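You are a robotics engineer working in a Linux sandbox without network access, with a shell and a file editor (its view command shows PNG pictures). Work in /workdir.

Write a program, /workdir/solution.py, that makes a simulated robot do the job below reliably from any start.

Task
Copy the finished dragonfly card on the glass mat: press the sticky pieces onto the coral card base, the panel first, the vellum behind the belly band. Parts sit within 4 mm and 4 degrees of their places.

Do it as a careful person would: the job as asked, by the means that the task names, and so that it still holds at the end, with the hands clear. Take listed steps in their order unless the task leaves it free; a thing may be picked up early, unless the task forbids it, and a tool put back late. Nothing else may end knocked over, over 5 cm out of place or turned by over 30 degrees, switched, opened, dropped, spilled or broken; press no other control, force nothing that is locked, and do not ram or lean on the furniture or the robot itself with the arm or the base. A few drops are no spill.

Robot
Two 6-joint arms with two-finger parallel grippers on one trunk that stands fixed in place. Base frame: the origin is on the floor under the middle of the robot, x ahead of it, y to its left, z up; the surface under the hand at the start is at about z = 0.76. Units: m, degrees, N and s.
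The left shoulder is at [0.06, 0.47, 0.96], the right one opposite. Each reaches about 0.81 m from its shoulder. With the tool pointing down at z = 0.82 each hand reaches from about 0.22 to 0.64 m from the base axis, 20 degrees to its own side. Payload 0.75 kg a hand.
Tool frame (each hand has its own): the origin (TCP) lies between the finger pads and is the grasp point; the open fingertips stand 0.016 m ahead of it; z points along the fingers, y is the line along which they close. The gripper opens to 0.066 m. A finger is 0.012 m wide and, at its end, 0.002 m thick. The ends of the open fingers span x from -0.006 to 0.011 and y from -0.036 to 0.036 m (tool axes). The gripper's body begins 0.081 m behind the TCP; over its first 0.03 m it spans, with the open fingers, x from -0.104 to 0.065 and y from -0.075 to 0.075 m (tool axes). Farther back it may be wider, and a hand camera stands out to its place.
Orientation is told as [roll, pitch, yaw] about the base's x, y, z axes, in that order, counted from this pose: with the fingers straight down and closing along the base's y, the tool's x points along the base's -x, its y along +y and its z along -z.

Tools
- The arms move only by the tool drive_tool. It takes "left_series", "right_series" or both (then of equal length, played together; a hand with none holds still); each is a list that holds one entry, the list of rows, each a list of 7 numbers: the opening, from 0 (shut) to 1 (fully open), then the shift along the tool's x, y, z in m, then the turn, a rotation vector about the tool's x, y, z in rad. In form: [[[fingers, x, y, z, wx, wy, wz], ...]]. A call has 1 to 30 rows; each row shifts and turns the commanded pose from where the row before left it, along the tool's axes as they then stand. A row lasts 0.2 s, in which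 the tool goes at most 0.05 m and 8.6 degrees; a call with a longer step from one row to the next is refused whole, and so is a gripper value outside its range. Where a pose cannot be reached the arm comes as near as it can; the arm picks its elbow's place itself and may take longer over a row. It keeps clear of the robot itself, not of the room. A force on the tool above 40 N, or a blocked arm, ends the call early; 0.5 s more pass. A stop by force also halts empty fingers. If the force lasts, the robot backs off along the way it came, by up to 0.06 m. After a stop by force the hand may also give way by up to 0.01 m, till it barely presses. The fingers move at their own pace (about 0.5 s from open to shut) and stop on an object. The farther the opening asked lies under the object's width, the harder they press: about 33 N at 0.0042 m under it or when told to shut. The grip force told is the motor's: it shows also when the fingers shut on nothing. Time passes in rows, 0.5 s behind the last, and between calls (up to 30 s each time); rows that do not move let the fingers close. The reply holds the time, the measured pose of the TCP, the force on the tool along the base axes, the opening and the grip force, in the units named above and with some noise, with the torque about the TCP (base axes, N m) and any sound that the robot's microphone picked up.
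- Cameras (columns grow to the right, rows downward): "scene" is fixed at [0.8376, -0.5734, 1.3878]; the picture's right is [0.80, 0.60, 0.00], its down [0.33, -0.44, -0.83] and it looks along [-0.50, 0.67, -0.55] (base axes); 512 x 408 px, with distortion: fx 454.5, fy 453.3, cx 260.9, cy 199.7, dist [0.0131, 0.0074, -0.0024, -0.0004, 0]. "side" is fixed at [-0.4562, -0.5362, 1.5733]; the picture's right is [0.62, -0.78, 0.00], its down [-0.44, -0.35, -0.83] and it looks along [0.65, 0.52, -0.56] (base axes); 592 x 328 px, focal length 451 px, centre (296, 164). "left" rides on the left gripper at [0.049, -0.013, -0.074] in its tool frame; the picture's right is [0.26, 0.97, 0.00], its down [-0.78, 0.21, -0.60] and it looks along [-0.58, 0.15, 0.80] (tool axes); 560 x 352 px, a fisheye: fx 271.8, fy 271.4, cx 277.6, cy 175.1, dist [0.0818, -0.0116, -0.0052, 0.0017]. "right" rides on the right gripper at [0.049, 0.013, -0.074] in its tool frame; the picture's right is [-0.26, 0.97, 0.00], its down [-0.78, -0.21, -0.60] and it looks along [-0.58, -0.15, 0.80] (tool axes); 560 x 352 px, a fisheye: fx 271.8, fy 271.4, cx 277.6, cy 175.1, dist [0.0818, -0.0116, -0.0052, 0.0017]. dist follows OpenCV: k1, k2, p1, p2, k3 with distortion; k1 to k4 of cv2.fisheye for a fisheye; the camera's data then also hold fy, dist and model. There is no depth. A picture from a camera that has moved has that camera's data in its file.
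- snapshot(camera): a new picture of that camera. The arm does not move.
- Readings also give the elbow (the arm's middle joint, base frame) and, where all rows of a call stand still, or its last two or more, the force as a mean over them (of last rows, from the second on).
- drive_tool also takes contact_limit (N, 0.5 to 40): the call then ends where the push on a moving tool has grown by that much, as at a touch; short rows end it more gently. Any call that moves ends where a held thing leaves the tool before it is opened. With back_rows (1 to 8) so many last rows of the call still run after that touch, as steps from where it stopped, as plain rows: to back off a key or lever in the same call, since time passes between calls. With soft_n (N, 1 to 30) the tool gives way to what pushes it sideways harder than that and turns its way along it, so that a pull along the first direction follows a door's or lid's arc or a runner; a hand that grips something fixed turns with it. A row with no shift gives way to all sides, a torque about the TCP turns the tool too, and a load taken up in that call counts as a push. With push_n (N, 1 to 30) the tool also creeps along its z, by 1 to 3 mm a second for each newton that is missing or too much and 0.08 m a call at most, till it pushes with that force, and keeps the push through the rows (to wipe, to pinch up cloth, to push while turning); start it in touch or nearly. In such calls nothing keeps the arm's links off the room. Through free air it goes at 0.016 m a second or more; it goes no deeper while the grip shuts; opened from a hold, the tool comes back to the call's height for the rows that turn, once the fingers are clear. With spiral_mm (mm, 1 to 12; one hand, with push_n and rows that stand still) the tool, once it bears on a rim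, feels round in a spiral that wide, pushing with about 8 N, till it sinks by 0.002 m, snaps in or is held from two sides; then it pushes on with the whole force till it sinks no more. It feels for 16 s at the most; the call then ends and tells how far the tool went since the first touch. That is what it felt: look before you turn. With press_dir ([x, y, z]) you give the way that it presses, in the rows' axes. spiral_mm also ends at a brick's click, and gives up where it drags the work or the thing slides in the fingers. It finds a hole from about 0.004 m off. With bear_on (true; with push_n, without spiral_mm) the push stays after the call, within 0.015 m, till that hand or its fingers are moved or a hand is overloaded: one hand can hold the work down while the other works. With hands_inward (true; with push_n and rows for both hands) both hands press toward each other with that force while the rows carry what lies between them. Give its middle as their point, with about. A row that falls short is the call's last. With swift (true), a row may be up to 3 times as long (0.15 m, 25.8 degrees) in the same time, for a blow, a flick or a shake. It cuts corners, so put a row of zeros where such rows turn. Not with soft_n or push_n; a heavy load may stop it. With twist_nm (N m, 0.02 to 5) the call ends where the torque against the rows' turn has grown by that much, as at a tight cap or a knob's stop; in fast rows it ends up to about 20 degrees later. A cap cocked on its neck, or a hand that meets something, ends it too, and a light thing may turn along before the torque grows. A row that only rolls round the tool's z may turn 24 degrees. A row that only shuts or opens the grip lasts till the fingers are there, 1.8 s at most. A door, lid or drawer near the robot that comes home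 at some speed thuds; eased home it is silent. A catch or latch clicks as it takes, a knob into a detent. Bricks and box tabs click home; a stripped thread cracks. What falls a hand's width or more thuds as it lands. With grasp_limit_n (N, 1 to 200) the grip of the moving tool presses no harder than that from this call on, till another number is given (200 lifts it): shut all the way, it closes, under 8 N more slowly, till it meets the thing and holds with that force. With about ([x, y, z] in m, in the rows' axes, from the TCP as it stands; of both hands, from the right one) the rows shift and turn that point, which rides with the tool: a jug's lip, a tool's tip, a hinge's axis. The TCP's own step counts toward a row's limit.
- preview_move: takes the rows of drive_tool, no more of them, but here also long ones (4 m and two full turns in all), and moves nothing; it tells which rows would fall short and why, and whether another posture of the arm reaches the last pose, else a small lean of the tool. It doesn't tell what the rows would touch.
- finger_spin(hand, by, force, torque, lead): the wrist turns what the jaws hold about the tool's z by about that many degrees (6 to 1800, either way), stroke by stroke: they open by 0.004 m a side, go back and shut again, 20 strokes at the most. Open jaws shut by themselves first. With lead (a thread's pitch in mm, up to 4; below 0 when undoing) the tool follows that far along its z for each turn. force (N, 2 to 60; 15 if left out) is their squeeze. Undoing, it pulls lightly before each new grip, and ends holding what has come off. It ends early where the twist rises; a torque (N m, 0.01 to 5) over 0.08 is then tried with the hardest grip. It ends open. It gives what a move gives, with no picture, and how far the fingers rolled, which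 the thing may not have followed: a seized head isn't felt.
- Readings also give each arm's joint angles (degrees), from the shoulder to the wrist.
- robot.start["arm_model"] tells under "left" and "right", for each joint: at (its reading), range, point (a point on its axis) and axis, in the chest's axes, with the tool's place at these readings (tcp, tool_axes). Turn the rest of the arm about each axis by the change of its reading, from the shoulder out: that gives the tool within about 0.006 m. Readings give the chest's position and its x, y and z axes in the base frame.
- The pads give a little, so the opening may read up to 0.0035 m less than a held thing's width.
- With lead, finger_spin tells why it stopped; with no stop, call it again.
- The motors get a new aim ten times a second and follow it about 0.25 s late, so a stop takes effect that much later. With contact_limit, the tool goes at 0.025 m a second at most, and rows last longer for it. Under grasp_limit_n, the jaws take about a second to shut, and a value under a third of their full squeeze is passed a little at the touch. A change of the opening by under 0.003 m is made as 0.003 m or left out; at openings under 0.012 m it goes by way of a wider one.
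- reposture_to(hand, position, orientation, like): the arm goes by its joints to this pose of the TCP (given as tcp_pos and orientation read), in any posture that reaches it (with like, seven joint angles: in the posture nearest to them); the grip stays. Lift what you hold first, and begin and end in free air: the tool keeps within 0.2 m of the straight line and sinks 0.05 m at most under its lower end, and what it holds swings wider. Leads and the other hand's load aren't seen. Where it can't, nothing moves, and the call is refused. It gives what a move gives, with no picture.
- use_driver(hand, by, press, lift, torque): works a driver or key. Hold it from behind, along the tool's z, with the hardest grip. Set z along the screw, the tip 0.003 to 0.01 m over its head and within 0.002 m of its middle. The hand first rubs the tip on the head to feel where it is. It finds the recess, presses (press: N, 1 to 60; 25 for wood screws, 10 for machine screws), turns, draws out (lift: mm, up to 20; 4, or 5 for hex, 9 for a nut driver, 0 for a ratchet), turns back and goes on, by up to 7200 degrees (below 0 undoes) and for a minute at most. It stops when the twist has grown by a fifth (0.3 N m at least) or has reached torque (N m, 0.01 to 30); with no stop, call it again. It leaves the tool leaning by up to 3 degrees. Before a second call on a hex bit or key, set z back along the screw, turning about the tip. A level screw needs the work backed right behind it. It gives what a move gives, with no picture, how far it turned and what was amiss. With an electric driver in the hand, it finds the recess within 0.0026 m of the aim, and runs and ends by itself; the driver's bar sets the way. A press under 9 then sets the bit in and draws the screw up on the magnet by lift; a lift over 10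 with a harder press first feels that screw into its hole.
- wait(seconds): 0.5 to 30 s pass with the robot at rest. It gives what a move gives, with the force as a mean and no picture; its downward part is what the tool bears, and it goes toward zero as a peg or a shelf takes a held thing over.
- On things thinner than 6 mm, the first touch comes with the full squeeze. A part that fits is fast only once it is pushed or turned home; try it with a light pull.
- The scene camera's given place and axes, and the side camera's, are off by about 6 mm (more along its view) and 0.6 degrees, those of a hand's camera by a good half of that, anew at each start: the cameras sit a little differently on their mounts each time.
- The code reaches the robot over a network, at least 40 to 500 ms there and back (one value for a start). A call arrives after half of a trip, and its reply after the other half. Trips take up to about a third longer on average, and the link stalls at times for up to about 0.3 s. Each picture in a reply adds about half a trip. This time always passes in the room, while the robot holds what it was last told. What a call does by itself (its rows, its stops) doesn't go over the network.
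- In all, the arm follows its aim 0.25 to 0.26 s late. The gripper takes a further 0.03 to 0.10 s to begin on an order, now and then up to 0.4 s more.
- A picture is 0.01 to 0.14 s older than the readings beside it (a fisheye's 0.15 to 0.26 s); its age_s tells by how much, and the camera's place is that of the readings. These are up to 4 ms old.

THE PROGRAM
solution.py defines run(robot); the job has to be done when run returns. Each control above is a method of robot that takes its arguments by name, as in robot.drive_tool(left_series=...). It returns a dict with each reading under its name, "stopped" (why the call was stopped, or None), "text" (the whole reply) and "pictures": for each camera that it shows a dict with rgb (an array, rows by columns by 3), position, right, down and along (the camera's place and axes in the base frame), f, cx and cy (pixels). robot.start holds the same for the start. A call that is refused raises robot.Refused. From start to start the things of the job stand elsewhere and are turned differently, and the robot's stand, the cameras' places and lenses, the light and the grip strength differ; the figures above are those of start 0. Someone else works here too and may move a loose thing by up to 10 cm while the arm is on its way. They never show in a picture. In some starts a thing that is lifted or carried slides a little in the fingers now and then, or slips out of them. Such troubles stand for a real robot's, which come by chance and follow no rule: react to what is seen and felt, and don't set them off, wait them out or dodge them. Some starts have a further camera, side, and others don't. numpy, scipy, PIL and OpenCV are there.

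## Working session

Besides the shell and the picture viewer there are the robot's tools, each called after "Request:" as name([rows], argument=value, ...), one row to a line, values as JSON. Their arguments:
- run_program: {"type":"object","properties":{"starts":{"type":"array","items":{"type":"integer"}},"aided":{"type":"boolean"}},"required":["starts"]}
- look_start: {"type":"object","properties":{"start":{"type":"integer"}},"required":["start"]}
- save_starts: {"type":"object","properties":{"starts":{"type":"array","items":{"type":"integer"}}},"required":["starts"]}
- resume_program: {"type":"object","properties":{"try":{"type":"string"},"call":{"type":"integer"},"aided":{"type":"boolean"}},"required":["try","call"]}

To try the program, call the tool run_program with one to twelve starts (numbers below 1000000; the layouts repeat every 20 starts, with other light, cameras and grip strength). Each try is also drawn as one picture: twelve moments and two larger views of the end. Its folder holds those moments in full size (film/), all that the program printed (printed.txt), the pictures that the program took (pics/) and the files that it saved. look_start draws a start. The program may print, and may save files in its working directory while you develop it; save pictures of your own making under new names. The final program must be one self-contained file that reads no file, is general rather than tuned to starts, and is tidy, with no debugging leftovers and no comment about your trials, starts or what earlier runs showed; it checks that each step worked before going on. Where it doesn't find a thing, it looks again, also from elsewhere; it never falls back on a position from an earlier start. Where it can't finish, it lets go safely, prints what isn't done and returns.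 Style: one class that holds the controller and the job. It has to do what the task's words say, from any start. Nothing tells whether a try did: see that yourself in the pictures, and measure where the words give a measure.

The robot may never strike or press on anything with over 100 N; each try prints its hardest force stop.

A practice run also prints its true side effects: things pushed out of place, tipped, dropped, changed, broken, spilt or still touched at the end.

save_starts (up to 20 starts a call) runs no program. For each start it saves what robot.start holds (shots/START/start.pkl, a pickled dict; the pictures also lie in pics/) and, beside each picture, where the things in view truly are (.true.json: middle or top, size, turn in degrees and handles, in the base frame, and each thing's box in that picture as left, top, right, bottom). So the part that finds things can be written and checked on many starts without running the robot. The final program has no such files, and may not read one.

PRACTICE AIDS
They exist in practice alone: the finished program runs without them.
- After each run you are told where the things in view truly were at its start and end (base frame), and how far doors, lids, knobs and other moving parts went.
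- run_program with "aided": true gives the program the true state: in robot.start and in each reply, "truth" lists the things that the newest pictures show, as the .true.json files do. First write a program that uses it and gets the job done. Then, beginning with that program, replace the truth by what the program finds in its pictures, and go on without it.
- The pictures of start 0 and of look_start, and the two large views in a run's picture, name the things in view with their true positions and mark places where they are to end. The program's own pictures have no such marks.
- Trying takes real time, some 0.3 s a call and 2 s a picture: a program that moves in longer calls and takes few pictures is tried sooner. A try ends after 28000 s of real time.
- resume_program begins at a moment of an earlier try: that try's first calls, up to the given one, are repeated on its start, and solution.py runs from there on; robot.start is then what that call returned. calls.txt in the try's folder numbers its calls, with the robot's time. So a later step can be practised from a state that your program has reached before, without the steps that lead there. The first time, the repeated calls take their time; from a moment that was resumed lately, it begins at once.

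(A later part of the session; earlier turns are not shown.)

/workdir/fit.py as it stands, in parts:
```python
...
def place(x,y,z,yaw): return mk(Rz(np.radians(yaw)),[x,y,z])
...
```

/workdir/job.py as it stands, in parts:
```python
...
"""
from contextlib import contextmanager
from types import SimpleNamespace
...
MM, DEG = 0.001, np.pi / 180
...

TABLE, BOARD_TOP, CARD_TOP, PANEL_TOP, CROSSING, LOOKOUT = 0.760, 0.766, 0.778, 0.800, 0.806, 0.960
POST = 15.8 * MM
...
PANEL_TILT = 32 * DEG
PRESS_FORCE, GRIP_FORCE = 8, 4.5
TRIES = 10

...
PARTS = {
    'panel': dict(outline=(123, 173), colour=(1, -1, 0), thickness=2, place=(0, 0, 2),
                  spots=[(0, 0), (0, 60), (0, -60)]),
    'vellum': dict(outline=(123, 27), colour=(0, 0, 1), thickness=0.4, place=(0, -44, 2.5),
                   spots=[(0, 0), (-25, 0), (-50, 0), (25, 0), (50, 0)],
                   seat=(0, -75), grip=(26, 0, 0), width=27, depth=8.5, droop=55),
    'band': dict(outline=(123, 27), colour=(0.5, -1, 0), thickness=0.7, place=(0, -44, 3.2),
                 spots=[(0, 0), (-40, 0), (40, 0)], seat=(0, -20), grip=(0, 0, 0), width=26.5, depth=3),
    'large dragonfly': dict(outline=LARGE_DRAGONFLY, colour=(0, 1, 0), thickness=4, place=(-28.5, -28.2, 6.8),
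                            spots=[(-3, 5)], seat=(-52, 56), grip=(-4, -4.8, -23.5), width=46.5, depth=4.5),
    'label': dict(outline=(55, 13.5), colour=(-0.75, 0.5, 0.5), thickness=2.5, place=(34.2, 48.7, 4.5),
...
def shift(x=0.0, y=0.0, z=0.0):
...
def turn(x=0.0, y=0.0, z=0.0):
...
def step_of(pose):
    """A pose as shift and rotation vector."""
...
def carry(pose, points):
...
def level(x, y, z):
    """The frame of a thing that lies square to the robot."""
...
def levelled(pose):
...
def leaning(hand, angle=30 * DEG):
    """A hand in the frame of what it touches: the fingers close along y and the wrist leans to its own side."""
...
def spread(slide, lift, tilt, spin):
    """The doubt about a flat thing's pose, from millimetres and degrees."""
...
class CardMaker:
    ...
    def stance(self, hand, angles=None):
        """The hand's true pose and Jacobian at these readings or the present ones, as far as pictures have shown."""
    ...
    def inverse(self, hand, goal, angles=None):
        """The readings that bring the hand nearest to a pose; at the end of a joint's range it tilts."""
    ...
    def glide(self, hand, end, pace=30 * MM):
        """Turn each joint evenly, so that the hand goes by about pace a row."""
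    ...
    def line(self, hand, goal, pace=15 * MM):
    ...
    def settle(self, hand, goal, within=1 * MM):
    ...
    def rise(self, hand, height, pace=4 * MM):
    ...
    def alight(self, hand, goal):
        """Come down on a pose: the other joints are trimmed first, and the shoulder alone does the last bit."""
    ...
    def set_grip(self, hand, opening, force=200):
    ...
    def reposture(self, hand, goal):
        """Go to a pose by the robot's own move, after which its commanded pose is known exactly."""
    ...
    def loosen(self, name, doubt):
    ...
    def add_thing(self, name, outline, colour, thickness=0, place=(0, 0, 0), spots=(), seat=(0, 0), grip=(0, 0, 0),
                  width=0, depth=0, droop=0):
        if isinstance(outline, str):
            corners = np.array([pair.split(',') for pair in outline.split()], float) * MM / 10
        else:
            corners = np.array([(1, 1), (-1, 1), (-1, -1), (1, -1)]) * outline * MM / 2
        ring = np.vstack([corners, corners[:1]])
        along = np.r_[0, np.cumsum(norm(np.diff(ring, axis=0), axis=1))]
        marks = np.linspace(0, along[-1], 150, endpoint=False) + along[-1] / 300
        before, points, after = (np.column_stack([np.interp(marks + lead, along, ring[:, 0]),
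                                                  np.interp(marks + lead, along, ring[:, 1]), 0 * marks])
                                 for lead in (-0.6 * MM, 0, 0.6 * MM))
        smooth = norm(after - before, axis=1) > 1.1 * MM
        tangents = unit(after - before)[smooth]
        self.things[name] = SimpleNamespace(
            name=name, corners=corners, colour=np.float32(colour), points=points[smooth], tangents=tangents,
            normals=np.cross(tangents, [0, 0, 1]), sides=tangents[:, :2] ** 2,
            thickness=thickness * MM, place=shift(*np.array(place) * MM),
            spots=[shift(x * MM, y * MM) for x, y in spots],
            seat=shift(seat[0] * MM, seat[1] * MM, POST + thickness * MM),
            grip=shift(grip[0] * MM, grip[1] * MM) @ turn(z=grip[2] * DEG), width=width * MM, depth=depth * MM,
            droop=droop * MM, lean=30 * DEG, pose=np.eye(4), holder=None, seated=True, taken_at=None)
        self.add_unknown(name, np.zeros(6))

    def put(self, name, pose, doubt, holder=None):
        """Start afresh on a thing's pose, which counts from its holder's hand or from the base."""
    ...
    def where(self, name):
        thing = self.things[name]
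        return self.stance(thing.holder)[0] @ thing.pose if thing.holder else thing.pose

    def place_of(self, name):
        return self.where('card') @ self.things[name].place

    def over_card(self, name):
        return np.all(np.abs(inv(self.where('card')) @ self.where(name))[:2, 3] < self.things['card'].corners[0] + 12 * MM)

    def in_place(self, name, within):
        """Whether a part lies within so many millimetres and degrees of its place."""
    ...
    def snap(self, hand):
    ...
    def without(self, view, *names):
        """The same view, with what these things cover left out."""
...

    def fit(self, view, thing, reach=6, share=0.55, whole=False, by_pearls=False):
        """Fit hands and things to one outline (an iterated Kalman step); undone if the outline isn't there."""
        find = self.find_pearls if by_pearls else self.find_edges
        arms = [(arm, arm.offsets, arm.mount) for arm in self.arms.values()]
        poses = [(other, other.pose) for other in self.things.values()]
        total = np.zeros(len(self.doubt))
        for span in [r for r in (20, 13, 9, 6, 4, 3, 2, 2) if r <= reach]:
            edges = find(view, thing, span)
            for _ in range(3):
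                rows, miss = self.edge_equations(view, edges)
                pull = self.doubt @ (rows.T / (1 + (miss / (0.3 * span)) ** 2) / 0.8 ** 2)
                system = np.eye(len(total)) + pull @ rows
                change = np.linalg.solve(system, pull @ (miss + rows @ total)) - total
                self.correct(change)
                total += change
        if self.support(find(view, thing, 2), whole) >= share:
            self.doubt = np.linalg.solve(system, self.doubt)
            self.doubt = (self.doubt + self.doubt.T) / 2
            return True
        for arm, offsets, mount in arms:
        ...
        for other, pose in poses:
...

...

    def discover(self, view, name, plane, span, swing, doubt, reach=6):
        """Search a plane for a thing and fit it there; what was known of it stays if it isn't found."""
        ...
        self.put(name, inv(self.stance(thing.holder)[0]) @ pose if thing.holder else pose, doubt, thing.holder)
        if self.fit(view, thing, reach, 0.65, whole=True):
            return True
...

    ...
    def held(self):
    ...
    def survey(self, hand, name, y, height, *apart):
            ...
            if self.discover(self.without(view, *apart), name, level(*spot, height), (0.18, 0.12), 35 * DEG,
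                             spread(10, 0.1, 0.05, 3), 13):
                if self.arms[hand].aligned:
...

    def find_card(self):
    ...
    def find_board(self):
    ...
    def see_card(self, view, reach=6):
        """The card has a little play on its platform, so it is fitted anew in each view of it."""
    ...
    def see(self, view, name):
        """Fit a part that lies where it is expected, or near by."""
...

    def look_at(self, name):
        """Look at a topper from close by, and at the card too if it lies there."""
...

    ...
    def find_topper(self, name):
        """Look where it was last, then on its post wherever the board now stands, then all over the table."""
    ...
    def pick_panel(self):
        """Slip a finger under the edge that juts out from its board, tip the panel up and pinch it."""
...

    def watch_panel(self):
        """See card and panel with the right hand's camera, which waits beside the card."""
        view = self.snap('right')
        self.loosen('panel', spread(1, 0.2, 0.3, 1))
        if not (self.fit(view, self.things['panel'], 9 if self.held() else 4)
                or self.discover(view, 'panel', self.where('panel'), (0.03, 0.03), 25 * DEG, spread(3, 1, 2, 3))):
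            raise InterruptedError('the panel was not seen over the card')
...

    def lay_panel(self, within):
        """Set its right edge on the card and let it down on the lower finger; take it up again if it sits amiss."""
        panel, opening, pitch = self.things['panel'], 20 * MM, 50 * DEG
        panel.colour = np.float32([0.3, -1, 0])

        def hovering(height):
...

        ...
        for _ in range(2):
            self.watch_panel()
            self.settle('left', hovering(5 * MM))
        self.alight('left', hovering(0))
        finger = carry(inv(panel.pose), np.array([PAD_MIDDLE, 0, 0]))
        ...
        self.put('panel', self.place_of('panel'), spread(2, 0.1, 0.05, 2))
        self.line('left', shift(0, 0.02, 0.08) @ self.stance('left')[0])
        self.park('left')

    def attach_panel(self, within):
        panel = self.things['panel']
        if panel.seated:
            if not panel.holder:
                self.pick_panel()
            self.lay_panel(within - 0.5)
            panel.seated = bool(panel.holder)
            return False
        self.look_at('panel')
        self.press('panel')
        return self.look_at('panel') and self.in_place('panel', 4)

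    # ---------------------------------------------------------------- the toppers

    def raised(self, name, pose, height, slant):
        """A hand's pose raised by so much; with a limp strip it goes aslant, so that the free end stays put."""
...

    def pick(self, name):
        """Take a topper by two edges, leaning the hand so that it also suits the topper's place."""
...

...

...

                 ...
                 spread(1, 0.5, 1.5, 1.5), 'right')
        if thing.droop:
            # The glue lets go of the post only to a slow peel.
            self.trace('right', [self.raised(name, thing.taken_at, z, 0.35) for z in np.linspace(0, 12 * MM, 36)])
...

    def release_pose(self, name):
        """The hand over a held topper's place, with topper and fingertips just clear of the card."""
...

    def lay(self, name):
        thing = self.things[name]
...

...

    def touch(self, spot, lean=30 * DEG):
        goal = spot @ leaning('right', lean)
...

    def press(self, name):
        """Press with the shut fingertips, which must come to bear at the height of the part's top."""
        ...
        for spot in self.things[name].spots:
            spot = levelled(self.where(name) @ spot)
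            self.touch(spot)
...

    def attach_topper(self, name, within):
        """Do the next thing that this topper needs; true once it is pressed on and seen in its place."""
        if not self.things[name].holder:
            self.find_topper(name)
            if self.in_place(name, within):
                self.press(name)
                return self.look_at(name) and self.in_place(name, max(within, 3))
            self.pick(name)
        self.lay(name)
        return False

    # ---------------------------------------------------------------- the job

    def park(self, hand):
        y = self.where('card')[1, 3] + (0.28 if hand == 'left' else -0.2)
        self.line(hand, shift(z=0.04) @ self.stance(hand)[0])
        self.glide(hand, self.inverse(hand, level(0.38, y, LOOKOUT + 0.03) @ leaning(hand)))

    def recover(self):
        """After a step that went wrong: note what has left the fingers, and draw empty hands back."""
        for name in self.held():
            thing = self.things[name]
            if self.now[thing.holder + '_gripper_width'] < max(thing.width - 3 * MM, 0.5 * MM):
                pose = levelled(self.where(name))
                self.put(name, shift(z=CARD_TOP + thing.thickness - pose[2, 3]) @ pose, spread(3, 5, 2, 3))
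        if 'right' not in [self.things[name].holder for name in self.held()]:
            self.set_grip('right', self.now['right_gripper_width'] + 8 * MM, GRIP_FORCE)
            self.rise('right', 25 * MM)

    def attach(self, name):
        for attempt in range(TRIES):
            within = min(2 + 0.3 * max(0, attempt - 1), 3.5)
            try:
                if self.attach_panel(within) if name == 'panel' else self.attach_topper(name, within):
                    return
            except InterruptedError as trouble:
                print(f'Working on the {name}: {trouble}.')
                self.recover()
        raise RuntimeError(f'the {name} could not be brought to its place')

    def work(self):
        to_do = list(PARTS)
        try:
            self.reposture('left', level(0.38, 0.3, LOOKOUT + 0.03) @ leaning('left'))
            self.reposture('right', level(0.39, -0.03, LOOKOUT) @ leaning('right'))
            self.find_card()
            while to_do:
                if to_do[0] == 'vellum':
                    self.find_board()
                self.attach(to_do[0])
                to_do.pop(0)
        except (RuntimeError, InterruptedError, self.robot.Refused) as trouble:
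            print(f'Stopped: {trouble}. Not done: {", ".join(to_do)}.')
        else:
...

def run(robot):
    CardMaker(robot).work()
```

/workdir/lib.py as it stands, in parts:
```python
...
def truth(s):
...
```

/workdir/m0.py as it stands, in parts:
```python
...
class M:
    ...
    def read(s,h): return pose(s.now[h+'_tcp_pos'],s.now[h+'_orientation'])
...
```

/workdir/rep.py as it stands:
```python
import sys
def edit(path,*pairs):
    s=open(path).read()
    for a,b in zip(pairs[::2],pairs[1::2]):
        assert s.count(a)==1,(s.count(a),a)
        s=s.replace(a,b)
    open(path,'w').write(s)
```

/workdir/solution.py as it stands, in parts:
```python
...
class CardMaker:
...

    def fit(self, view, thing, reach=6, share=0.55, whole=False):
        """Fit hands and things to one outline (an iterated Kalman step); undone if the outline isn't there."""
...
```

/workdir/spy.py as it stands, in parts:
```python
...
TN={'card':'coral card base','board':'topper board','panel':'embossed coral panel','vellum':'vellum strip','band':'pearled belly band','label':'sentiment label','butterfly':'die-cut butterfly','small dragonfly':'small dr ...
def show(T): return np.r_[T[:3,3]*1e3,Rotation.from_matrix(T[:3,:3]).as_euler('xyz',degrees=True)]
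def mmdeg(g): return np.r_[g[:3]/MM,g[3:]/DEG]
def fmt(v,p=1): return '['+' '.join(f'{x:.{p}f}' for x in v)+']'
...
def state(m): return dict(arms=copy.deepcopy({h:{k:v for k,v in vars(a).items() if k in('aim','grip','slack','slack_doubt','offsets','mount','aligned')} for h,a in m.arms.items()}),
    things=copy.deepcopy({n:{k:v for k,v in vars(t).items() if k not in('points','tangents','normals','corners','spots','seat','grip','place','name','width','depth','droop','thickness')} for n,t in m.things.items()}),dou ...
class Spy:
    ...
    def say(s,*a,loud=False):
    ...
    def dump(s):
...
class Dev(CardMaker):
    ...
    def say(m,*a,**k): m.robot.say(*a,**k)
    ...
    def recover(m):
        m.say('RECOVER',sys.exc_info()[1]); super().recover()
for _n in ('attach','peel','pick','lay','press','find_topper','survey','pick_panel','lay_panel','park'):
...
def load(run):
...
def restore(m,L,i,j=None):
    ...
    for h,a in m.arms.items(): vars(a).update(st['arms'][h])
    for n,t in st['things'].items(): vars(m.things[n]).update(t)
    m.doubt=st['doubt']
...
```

View /workdir/v/a.png

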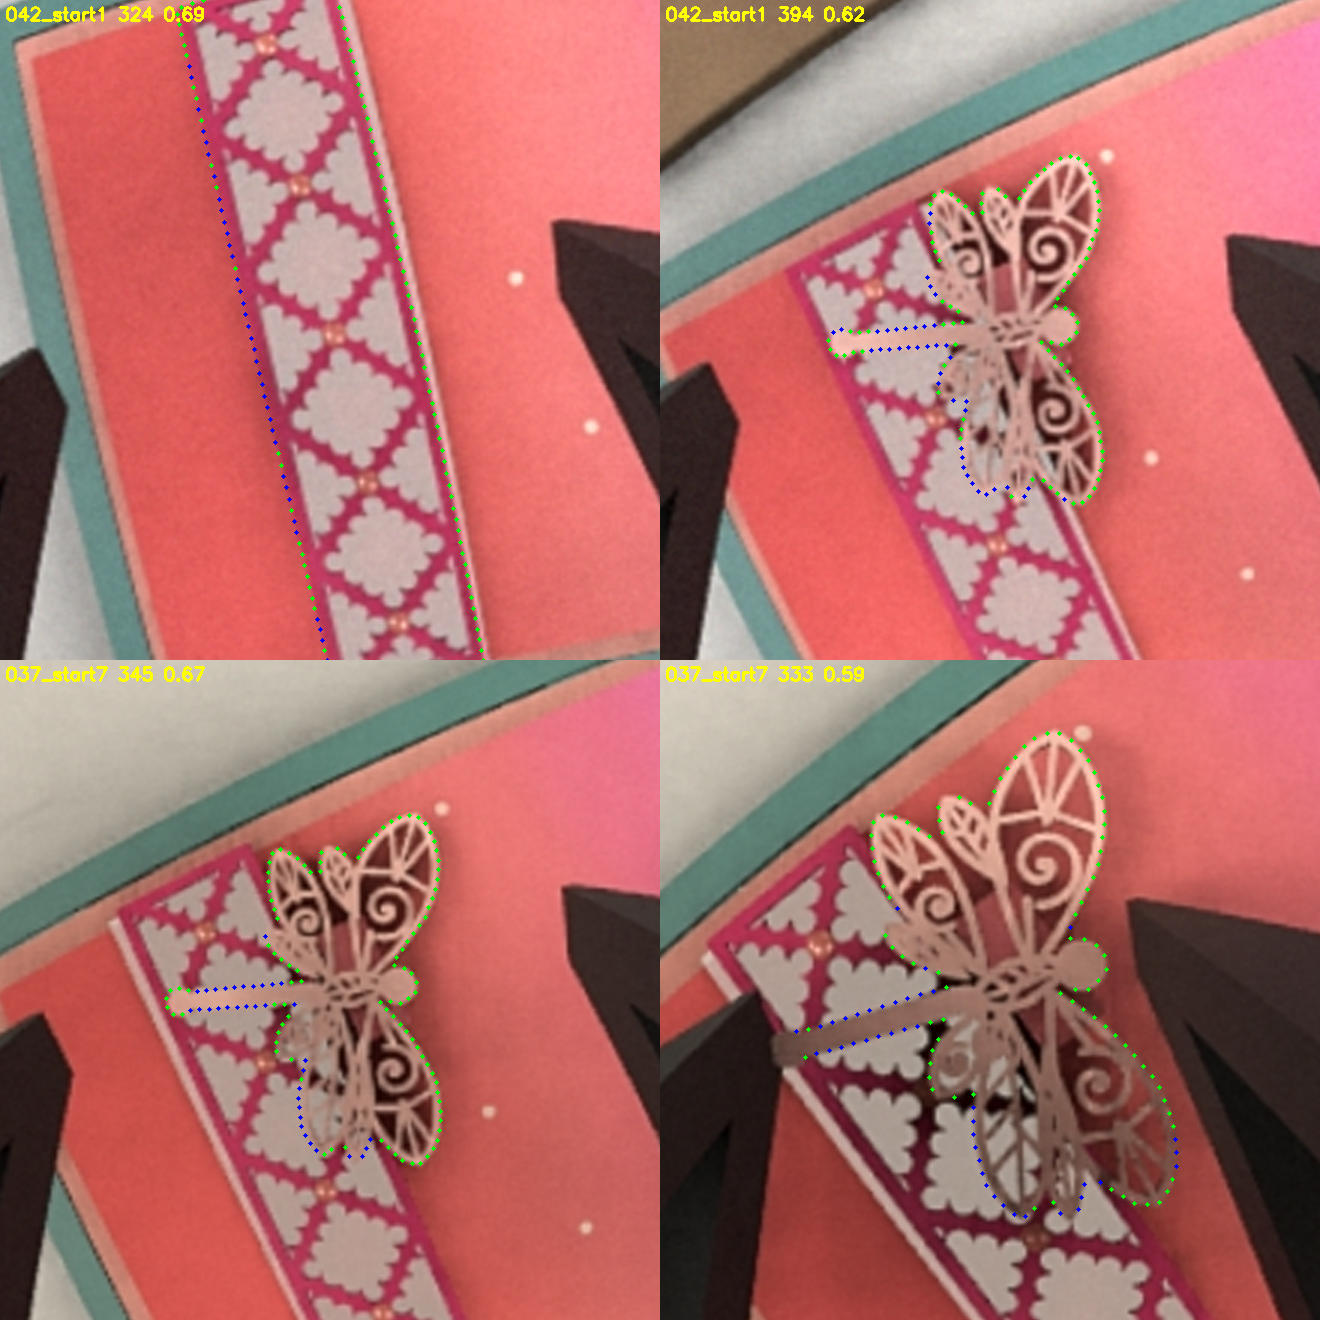

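```bash
cd /workdir; cat runs/042_start*/notes.txt runs/037_start7/notes.txt | grep alight | python -c "
import sys,re,numpy as np
R=np.array([[float(x) for x in re.findall(r'-?[\d.]+',l)] for l in sys.stdin])
h=np.hypot(R[:,2],R[:,3]); print(len(R),'calls',R[:,1].mean(),'h',np.percentile(h,[50,75,90,95,100]),'z',np.percentile(R[:,4],[0,10,50,90,100]))
print(R[h>1.8])
"; sed -n '/^258 /,/^394 /p' runs/042_start1/notes.txt | cut -c1-120 | grep -v fit
```

```text
101 calls 5.673267326732673 h [0.86023253 1.3892444  1.81107703 2.40831892 7.95550124] z [-2.5 -1.1  0.   1.3  3.3]
[[ 4.70e+01  7.00e+00  1.20e+00  1.70e+00 -1.00e-01  2.00e-01 -1.10e+00
  -9.00e-01]
 [ 1.57e+02  7.00e+00  2.10e+00 -6.00e-01  7.00e-01 -2.00e-01 -3.00e-01
  -4.00e-01]
 [ 3.08e+02  1.00e+01 -1.90e+00 -1.90e+00 -0.00e+00 -2.00e-01  8.00e-01
  -4.00e-01]
 [ 8.30e+01  2.00e+00 -1.20e+00  2.20e+00 -1.00e-01  4.00e-01  1.00e-01
  -3.00e-01]
 [ 1.58e+02  7.00e+00  7.70e+00 -2.00e+00  1.80e+00  2.00e-01 -6.00e-01
  -6.00e-01]
 [ 1.74e+02  7.00e+00  2.00e-01  1.80e+00  9.00e-01  5.00e-01 -2.00e-01
   3.00e-01]
 [ 1.87e+02  3.00e+00  6.00e-01  2.20e+00  2.00e+00  2.00e-01 -3.00e-01
  -0.00e+00]
 [ 2.37e+02  1.00e+01  1.80e+00  1.00e-01  1.00e+00 -1.00e-01  3.00e-01
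  -7.00e-01]
 [ 2.70e+02  7.00e+00  2.00e+00  1.80e+00  1.40e+00  7.00e-01  2.00e-01
  -7.00e-01]
 [ 7.60e+01  8.00e+00  1.80e+00 -1.00e+00  6.00e-01  0.00e+00  1.00e-01
  -3.00e-01]
 [ 1.14e+02  6.00e+00 -1.60e+00 -1.80e+00 -2.50e+00 -1.00e-01  7.00e-01
   3.00e-01]
 [ 2.94e+02  6.00e+00  1.90e+00  2.00e+00  2.70e+00  4.00e-01 -3.00e-01
  -4.00e-01]]
258  in_place band False [260.4 -2.6 1.0 0.0 -0.0 3.6]
258 pick band t=503
259   grip r 42.5 -> 0.0429 0.1
267   alight 6 [1.2 -0.1 0.1 -0.0 -0.1 -0.2]
268   grip r 0.0 -> 0.0266 2.7
269 lay band t=525
279   alight 6 [-0.1 -0.7 1.1 -0.6 -0.2 0.4]
280   grip r 34.5 -> 0.0346 0.0
281 find_topper band t=549
284   grip r 66.0 -> 0.0656 0.1
285  in_place band True [0.5 -0.5 0.1 0.5 0.3 0.4]
285 press band t=554
286   grip r 0.0 -> 0.0 8.8
293   alight 6 [0.1 -0.6 0.6 -0.3 0.6 -0.3]
295   bear 8 [0.1 -0.1 -0.9 -0.5 -1.3 0.5] z 4.0 [4.78, 9.29, 17.74]
308   alight 10 [-1.9 -1.9 -0.0 -0.2 0.8 -0.4]
310   bear 8 [-0.4 -0.2 -0.4 -0.7 -0.9 0.6] z 4.1 [-7.54, -9.92, 20.61]
316   alight 3 [-0.8 -0.2 0.1 -0.1 0.3 -0.4]
318   bear 8 [-0.2 -0.1 -0.3 -0.4 -1.0 0.8] z 3.9 [-2.6, -0.26, 21.14]
323   grip r 66.0 -> 0.0658 0.0
324 find_topper band t=629
326  in_place band True [0.5 -0.5 0.0 0.8 0.5 0.4]
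326 press band t=631
327   grip r 0.0 -> 0.0 6.6
334   alight 6 [0.7 -0.0 0.0 -0.0 0.0 -0.5]
336   bear 8 [-0.2 -0.2 -0.2 -0.3 -0.9 0.5] z 4.0 [4.3, 9.3, 19.63]
347   alight 8 [-1.1 0.9 -0.1 -0.2 0.4 -0.7]
349   bear 8 [-0.6 -0.1 -0.3 -0.6 -1.2 0.9] z 4.1 [-6.23, -7.84, 18.39]
355   alight 3 [0.2 -0.1 1.6 -0.2 0.3 -0.0]
357   bear 8 [0.1 -0.2 -1.5 -0.7 -0.8 0.6] z 4.0 [-0.7, 0.25, 18.71]
362   grip r 66.0 -> 0.0659 0.2
363  in_place band True [0.5 -0.5 0.0 1.0 0.5 0.4]
363 attach large dragonfly t=702
363 find_topper large dragonfly t=702
365  in_place large dragonfly False [231.3 53.9 1.2 0.0 -0.0 3.5]
365 pick large dragonfly t=706
366   grip r 62.5 -> 0.063 0.0
375   alight 7 [0.7 0.0 -0.4 0.1 0.0 -0.4]
376   grip r 0.0 -> 0.0466 4.9
377 lay large dragonfly t=732
388   alight 7 [-1.4 0.2 -1.4 -0.3 0.4 -0.6]
389   grip r 54.5 -> 0.0546 0.0
390 find_topper large dragonfly t=757
393   grip r 66.0 -> 0.0659 0.1
```

```bash
cd /workdir; cat > /tmp/ed.py <<'E'
from rep import edit
s=open('job.py').read()
def between(a,b): 
    i=s.index(a); return s[i:s.index(b,i)]
edit('job.py',
'PRESS_FORCE, GRIP_FORCE = 8, 4.5','PRESS_FORCE, GRIP_FORCE, HOLD_FORCE = 8, 5, 10',
"colour=(0.5, -1, 0), thickness=0.7","colour=(-0.1, -1, 0.4), thickness=0.7",
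"spots=[(0, 0), (-40, 0), (40, 0)], seat=(0, -20), grip=(0, 0, 0), width=26.5, depth=3),","spots=[(0, 0), (-40, 0), (40, 0)], seat=(0, -20), grip=(0, 0, 0), width=26.5, depth=3),",
"width=46.5, depth=4.5),","width=46.5, depth=4.5,\n                            overlaps=['band']),",
"width=0, depth=0, droop=0):","width=0, depth=0, droop=0, overlaps=()):",
"droop=droop * MM, lean=30 * DEG, pose=np.eye(4), holder=None, seated=True, taken_at=None)",
"droop=droop * MM, overlaps=overlaps, reach=6 if width else 13, pose=np.eye(4), holder=None, taken_at=None)",
"share=0.55, whole=False, by_pearls=False):","share=0.55, whole=False):",
"        find = self.find_pearls if by_pearls else self.find_edges\n",
"        # The right camera sees the panel over the card, against which its edges hardly show.\n        find = self.find_pearls if (view.hand, thing.name) == ('right', 'panel') else self.find_edges\n",
"def discover(self, view, name, plane, span, swing, doubt, reach=6):","def discover(self, view, name, plane, span, swing, doubt):",
"if self.fit(view, thing, reach, 0.65, whole=True):","if self.fit(view, thing, thing.reach, 0.65, whole=True):",
"spread(10, 0.1, 0.05, 3), 13):","spread(10, 0.1, 0.05, 3)):",
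'''    def over_card(self''','''    def laid_flat(self, name):
        """A part's pose, made level and brought to the height of its place."""
        pose = levelled(self.where(name))
        return shift(z=self.place_of(name)[2, 3] - pose[2, 3]) @ pose

    def over_card(self''',
between("        thing = self.things[name]\n        self.loosen(name, spread(1.5, 0.3","    def look_at(self"),
'''        thing = self.things[name]
        view = self.without(view, *thing.overlaps)
        self.loosen(name, spread(1.5, 0.3, 0.3, 1.5))
        return (self.fit(view, thing, thing.reach, 0.65, whole=True)
                or self.discover(view, name, self.where(name), (0.03, 0.03), 40 * DEG, spread(2, 1.5, 2, 3)))

''',
between("    def watch_panel","    def lay_panel"),
'''    def watch_panel(self):
        """See panel and card with the right hand's camera, which waits beside the card."""
        view = self.snap('right')
        return self.see(view, 'panel') and self.see_card(self.without(view, 'panel'), 4)

''',
"        panel.colour = np.float32([0.3, -1, 0])\n","",
'''            self.watch_panel()
            self.settle('left', hovering(5 * MM))
''','''            seen = self.watch_panel()
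            self.settle('left', hovering(5 * MM))
        if not seen:
            raise InterruptedError('panel and card were not seen together')
''',
'''        self.watch_panel()
        if not self.in_place('panel', within):
''','''        if not (self.watch_panel() and self.in_place('panel', within)):
''',
'''        self.line('left', shift(0, 0.02, 0.08) @ self.stance('left')[0])
        self.park('left')
''','''        self.park('left')
''',
between("    def attach_panel","    # ---------------------------------------------------------------- the toppers"),
'''    def attach_panel(self, within):
        """Do the next thing that the panel needs; true once it is pressed on and seen in its place."""
        if not self.things['panel'].holder:
            if self.over_card('panel') and self.look_at('panel'):
                if not self.in_place('panel', 4):
                    raise RuntimeError('the panel has stuck beside its place')
                self.press('panel')
                return self.look_at('panel') and self.in_place('panel', 4)
            self.pick_panel()
        self.lay_panel(within - 0.5)
        return False

''',
'''        if thing.droop:
            # The glue''','''        self.set_grip('right', 0, HOLD_FORCE)
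        if thing.droop:
            # The glue''',
between("    def lay(self","    def touch"),
'''    def lay(self, name, within):
        thing = self.things[name]

        def above(height):
            return self.raised(name, self.release_pose(name), height, 0.3)

        for height, pace in ((22 * MM + thing.droop, 12 * MM), (max(9 * MM, thing.droop), 4 * MM)):
            self.line('right', above(height), pace)
            view = self.snap('right')
            if not self.see_card(view):
                self.find_card()
                raise InterruptedError('the card was not where it had been')
            if not thing.droop:
                self.loosen(name, spread(1, 0.3, 1, 1))
                self.fit(self.without(view, *thing.overlaps), thing, 6)
        if thing.droop:
            # Its glue takes at the first touch, so the aim is settled before the hanging end comes down.
            self.settle('right', above(thing.droop))
            self.line('right', above(2 * MM), 3 * MM)
        else:
            self.alight('right', self.release_pose(name))
            if not self.in_place(name, within - 0.5):
                return self.rise('right', 15 * MM, 2 * MM)
        self.put(name, self.laid_flat(name), spread(1.5, 0.3, 0.5, 1.5))
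        self.set_grip('right', thing.width + 8 * MM, HOLD_FORCE)
        self.rise('right', 15 * MM)

''',
"spot = levelled(self.where(name) @ spot)","spot = self.laid_flat(name) @ spot",
between("    def attach_topper","    # ---------------------------------------------------------------- the job"),
'''    def attach_topper(self, name, within):
        """Do the next thing that this topper needs; true once it is pressed on and seen in its place."""
        thing = self.things[name]
        if not thing.holder:
            self.find_topper(name)
            if self.in_place(name, LOOSEST if thing.droop else within):
                self.press(name)
                return self.look_at(name) and self.in_place(name, LOOSEST)
            self.pick(name)
        self.lay(name, within)
        return False

''',
'TRIES = 10','TRIES, TIGHTEST, LOOSEST = 10, 2.5, 3.6',
between("    def park(self","def run(robot)"),
'''    def park(self, hand):
        side = 1 if hand == 'left' else -1
        self.line(hand, shift(0, side * 0.02, 0.08) @ self.stance(hand)[0])
        self.glide(hand, self.inverse(hand, level(0.38, self.where('card')[1, 3] + 0.04 + side * 0.24, PARKED) @ leaning(hand)))

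    def recover(self):
        """After a step that went wrong: note what has left the fingers, and draw empty hands back."""
        for name in self.held():
            thing = self.things[name]
            if self.now[thing.holder + '_gripper_width'] < max(thing.width - 3 * MM, 0.5 * MM):
                pose = levelled(self.where(name))
                self.put(name, shift(z=CARD_TOP + thing.thickness - pose[2, 3]) @ pose, spread(3, 5, 2, 3))
        busy = [self.things[name].holder for name in self.held()]
        if 'right' not in busy:
            self.set_grip('right', self.now['right_gripper_width'] + 8 * MM, HOLD_FORCE)
            self.rise('right', 25 * MM)
        if 'left' not in busy and self.stance('left')[0][2, 3] < LOOKOUT - 0.05:
            self.set_grip('left', 20 * MM)
            self.line('left', shift(y=25 * MM) @ self.stance('left')[0], 2 * MM)
            self.park('left')

    def attach(self, name):
        troubled = False
        for attempt in range(TRIES):
            within = min(TIGHTEST + 0.25 * max(0, attempt - 1), LOOSEST)
            try:
                if troubled:
                    self.recover()
                troubled = False
                if self.attach_panel(within) if name == 'panel' else self.attach_topper(name, within):
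                    return
            except InterruptedError as trouble:
                print(f'Working on the {name}: {trouble}.')
                troubled = True
        raise RuntimeError(f'the {name} could not be brought to its place')

    def give_up(self):
        """Set down what is held where it was taken, and let go."""
        self.recover()
        for name in self.held():
            thing = self.things[name]
            hand, home = thing.holder, thing.taken_at
            self.line(hand, shift(z=home[2, 3] + 25 * MM + thing.droop - self.stance(hand)[0][2, 3]) @ self.stance(hand)[0])
            self.line(hand, shift(z=25 * MM + thing.droop) @ home)
            self.line(hand, home, 3 * MM)
            self.put(name, self.where(name), spread(3, 3, 2, 3))
            self.recover()

    def work(self):
        to_do = list(PARTS)
        try:
            self.reposture('left', level(0.38, 0.3, PARKED) @ leaning('left'))
            self.reposture('right', level(0.39, -0.03, LOOKOUT) @ leaning('right'))
            self.find_card()
            while to_do:
                if to_do[0] == 'vellum':
                    self.find_board()
                self.attach(to_do[0])
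                to_do.pop(0)
            print('The card is finished.')
        except (RuntimeError, InterruptedError, self.robot.Refused) as trouble:
            print(f'Stopped: {trouble}. Not done: {", ".join(to_do)}.')
            with suppress(InterruptedError, self.robot.Refused):
                self.give_up()
        with suppress(InterruptedError, self.robot.Refused):
            self.park('right')


''',
'import contextmanager','import contextmanager, suppress',
'TABLE, BOARD_TOP, CARD_TOP, PANEL_TOP, CROSSING, LOOKOUT = 0.760, 0.766, 0.778, 0.800, 0.806, 0.960',
'TABLE, BOARD_TOP, CARD_TOP, PANEL_TOP = 0.760, 0.766, 0.778, 0.800\nCROSSING, LOOKOUT, PARKED = 0.806, 0.960, 0.990',
)
edit('spy.py',"m.say('RECOVER',sys.exc_info()[1]); super().recover()","m.say('RECOVER'); super().recover()",
"'width','depth','droop','thickness')","'width','depth','droop','thickness','colour','reach','overlaps','sides')",
"for n,t in st['things'].items(): vars(m.things[n]).update(t)","for n,t in st['things'].items(): vars(m.things[n]).update({k:v for k,v in t.items() if k!='colour'})")
E
python /tmp/ed.py; python - <<'E'
import re
s=open('/workdir/spy.py').read()
s=s.replace("def run(robot):\n    spy=Spy(robot); m=Dev(spy); spy.m=m\n    try: m.work()\n    finally: spy.dump(); print(len(spy.log),'calls',m.now['time_s'],'s')","""def verdict(spy):
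    c=spy.truth.get(TN['card']); out=[]
    if not c: return ''
    C=shift(*c['centre'])@turn(z=c['yaw']*DEG)
    for n in PARTS:
        t=spy.truth.get(TN[n])
        if t: d=carry(inv(C),np.array(t['centre']))[:2]/MM-PARTS[n]['place'][:2]; out.append(f"{n[:5]}({d[0]:.0f},{d[1]:.0f},{t['yaw']-c['yaw']:.0f})")
    return ' '.join(out)
_print=print
def run(robot):
    global print
    spy=Spy(robot); m=Dev(spy); spy.m=m
    def print(*a): spy.notes.append(f'{len(spy.log)-1} PRINT '+' '.join(map(str,a))); _print(*a)
    try: m.work()
    finally: spy.dump(); _print(len(spy.log),'calls',m.now['time_s'],'s',verdict(spy))""")
open('/workdir/spy.py','w').write(s)
E
cat > t43.py <<'E'
exec(open('job.py').read()); exec(open('spy.py').read())
for run in ('042_start1','037_start7'):
    L,m=load(run); N=open(f'runs/{run}/notes.txt').read().split('\n')
    for n in ('band','large dragonfly'):
        for i in sorted({int(l.split()[0]) for l in N if 'fit r '+n in l})[:9]:
            v=restore(m,L,i); t=m.things[n]
            if m.over_card(n): m.see_card(v)
            m.loosen(n,spread(1.5,.3,.3,1.5)); ok=m.fit(m.without(v,*t.overlaps),t,6,0.3,not t.holder); print(run,i,n,t.holder,ok,'%.2f'%m.last,fmt(mmdeg(step_of(inv(m.place_of(n))@m.where(n)))))
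E
python t43.py
```

```text
042_start1 258 band None True 0.78 [260.3 -2.7 0.8 0.1 0.0 3.6]
042_start1 261 band None True 0.77 [259.5 -2.8 0.9 0.1 0.2 3.7]
042_start1 271 band right True 1.00 [1.3 -0.8 24.5 1.0 0.2 -0.0]
042_start1 273 band right True 0.99 [-1.1 -2.1 11.9 -0.3 -0.2 0.4]
042_start1 285 band None True 1.00 [0.5 -0.4 0.0 0.6 0.4 0.4]
042_start1 324 band None True 1.00 [0.5 -0.4 0.0 0.8 0.5 0.4]
042_start1 326 band None True 1.00 [0.5 -0.5 -0.0 0.9 0.5 0.5]
042_start1 363 band None True 1.00 [0.5 -0.5 0.0 1.1 0.5 0.4]
042_start1 365 large dragonfly None True 0.99 [231.3 53.9 1.2 0.0 -0.0 3.5]
042_start1 368 large dragonfly None True 0.99 [231.5 53.5 1.1 0.1 -0.0 3.5]
042_start1 379 large dragonfly right True 0.81 [0.4 -1.6 21.2 -2.2 1.8 0.9]
042_start1 381 large dragonfly right True 0.93 [-1.0 1.2 14.5 -1.2 1.9 0.2]
042_start1 394 large dragonfly None True 0.98 [-1.5 -1.2 0.1 0.3 0.1 -0.5]
042_start1 398 large dragonfly None False 0.08 [230.9 55.3 1.1 0.0 -0.0 3.3]
042_start1 400 large dragonfly None False 0.09 [230.9 55.3 1.1 0.0 -0.0 3.3]
042_start1 402 large dragonfly None True 0.98 [-1.4 -1.1 0.6 0.9 0.4 -0.5]
042_start1 404 large dragonfly None True 0.91 [-0.8 -0.7 1.9 1.2 1.0 -0.6]
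037_start7 248 band None True 0.79 [257.7 5.0 1.6 0.0 0.0 0.8]
037_start7 251 band None True 0.79 [257.7 5.0 1.8 0.1 -0.0 0.9]
037_start7 258 band right True 0.97 [1.3 -3.1 22.4 -0.3 -0.7 -0.1]
037_start7 260 band right True 0.81 [1.6 1.4 14.5 -0.3 0.1 -0.3]
037_start7 272 band None True 0.93 [-1.2 0.7 0.1 0.3 0.5 0.1]
037_start7 315 band None True 0.97 [-1.1 0.7 0.1 0.6 0.5 0.1]
037_start7 317 large dragonfly None True 1.00 [232.1 64.3 1.8 -0.0 0.0 0.9]
037_start7 320 large dragonfly None True 1.00 [232.6 64.1 2.0 0.0 0.0 0.9]
037_start7 331 large dragonfly right True 0.77 [1.0 2.5 24.8 0.2 -0.3 -0.6]
037_start7 333 large dragonfly right True 0.92 [0.7 -0.3 8.6 0.1 -1.2 -0.2]
037_start7 345 large dragonfly None True 1.00 [-0.1 0.1 0.3 0.3 0.1 -0.2]
037_start7 361 large dragonfly None True 0.98 [0.0 0.1 0.6 1.5 -0.3 -0.2]
```

```bash
cd /workdir; cat > t44.py <<'E'
exec(open('job.py').read()); exec(open('spy.py').read())
cols=[(-.1,-1,.4),(0.1,-1,.4),(0.1,-1,.6),(.2,-1,.3),(.2,-1,.5),(0,-1,.7),(.3,-1,.6)]
print(cols)
for run in ('042_start1','037_start7'):
    L,m=load(run); N=open(f'runs/{run}/notes.txt').read().split('\n'); n='band'
    for i in sorted({int(l.split()[0]) for l in N if 'fit r '+n in l})[:9]:
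        o=[]
        for c in cols:
            v=restore(m,L,i); t=m.things[n]; t.colour=np.float32(c)
            if m.over_card(n): m.see_card(v)
            m.loosen(n,spread(1.5,.3,.3,1.5)); ok=m.fit(v,t,6,0.3,not t.holder); o.append(m.last)
        print(run,i,t.holder,fmt(o,2))
E
python t44.py
```

```text
[(-0.1, -1, 0.4), (0.1, -1, 0.4), (0.1, -1, 0.6), (0.2, -1, 0.3), (0.2, -1, 0.5), (0, -1, 0.7), (0.3, -1, 0.6)]
042_start1 258 None [0.78 0.98 0.99 0.99 1.00 1.00 1.00]
042_start1 261 None [0.77 0.97 1.00 0.98 1.00 1.00 0.96]
042_start1 271 right [1.00 1.00 1.00 1.00 1.00 1.00 0.91]
042_start1 273 right [0.99 1.00 1.00 0.98 1.00 1.00 0.93]
042_start1 285 None [1.00 1.00 1.00 1.00 1.00 1.00 1.00]
042_start1 324 None [1.00 1.00 1.00 1.00 1.00 1.00 1.00]
042_start1 326 None [1.00 1.00 1.00 1.00 1.00 1.00 1.00]
042_start1 363 None [1.00 1.00 1.00 1.00 1.00 1.00 1.00]
037_start7 248 None [0.79 0.98 1.00 1.00 1.00 1.00 1.00]
037_start7 251 None [0.79 0.98 1.00 0.98 1.00 1.00 1.00]
037_start7 258 right [0.97 0.98 0.98 0.98 0.98 0.98 0.90]
037_start7 260 right [0.81 0.98 0.97 0.98 0.98 0.97 0.97]
037_start7 272 None [0.93 1.00 1.00 0.98 1.00 1.00 1.00]
037_start7 315 None [0.97 1.00 1.00 1.00 0.96 1.00 0.96]
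```

```bash
cd /workdir; sed -i 's/colour=(-0.1, -1, 0.4)/colour=(0.1, -1, 0.6)/' job.py; cat job.py spy.py > solution.py; python -c "import solution"
```

```text
(no output)
```

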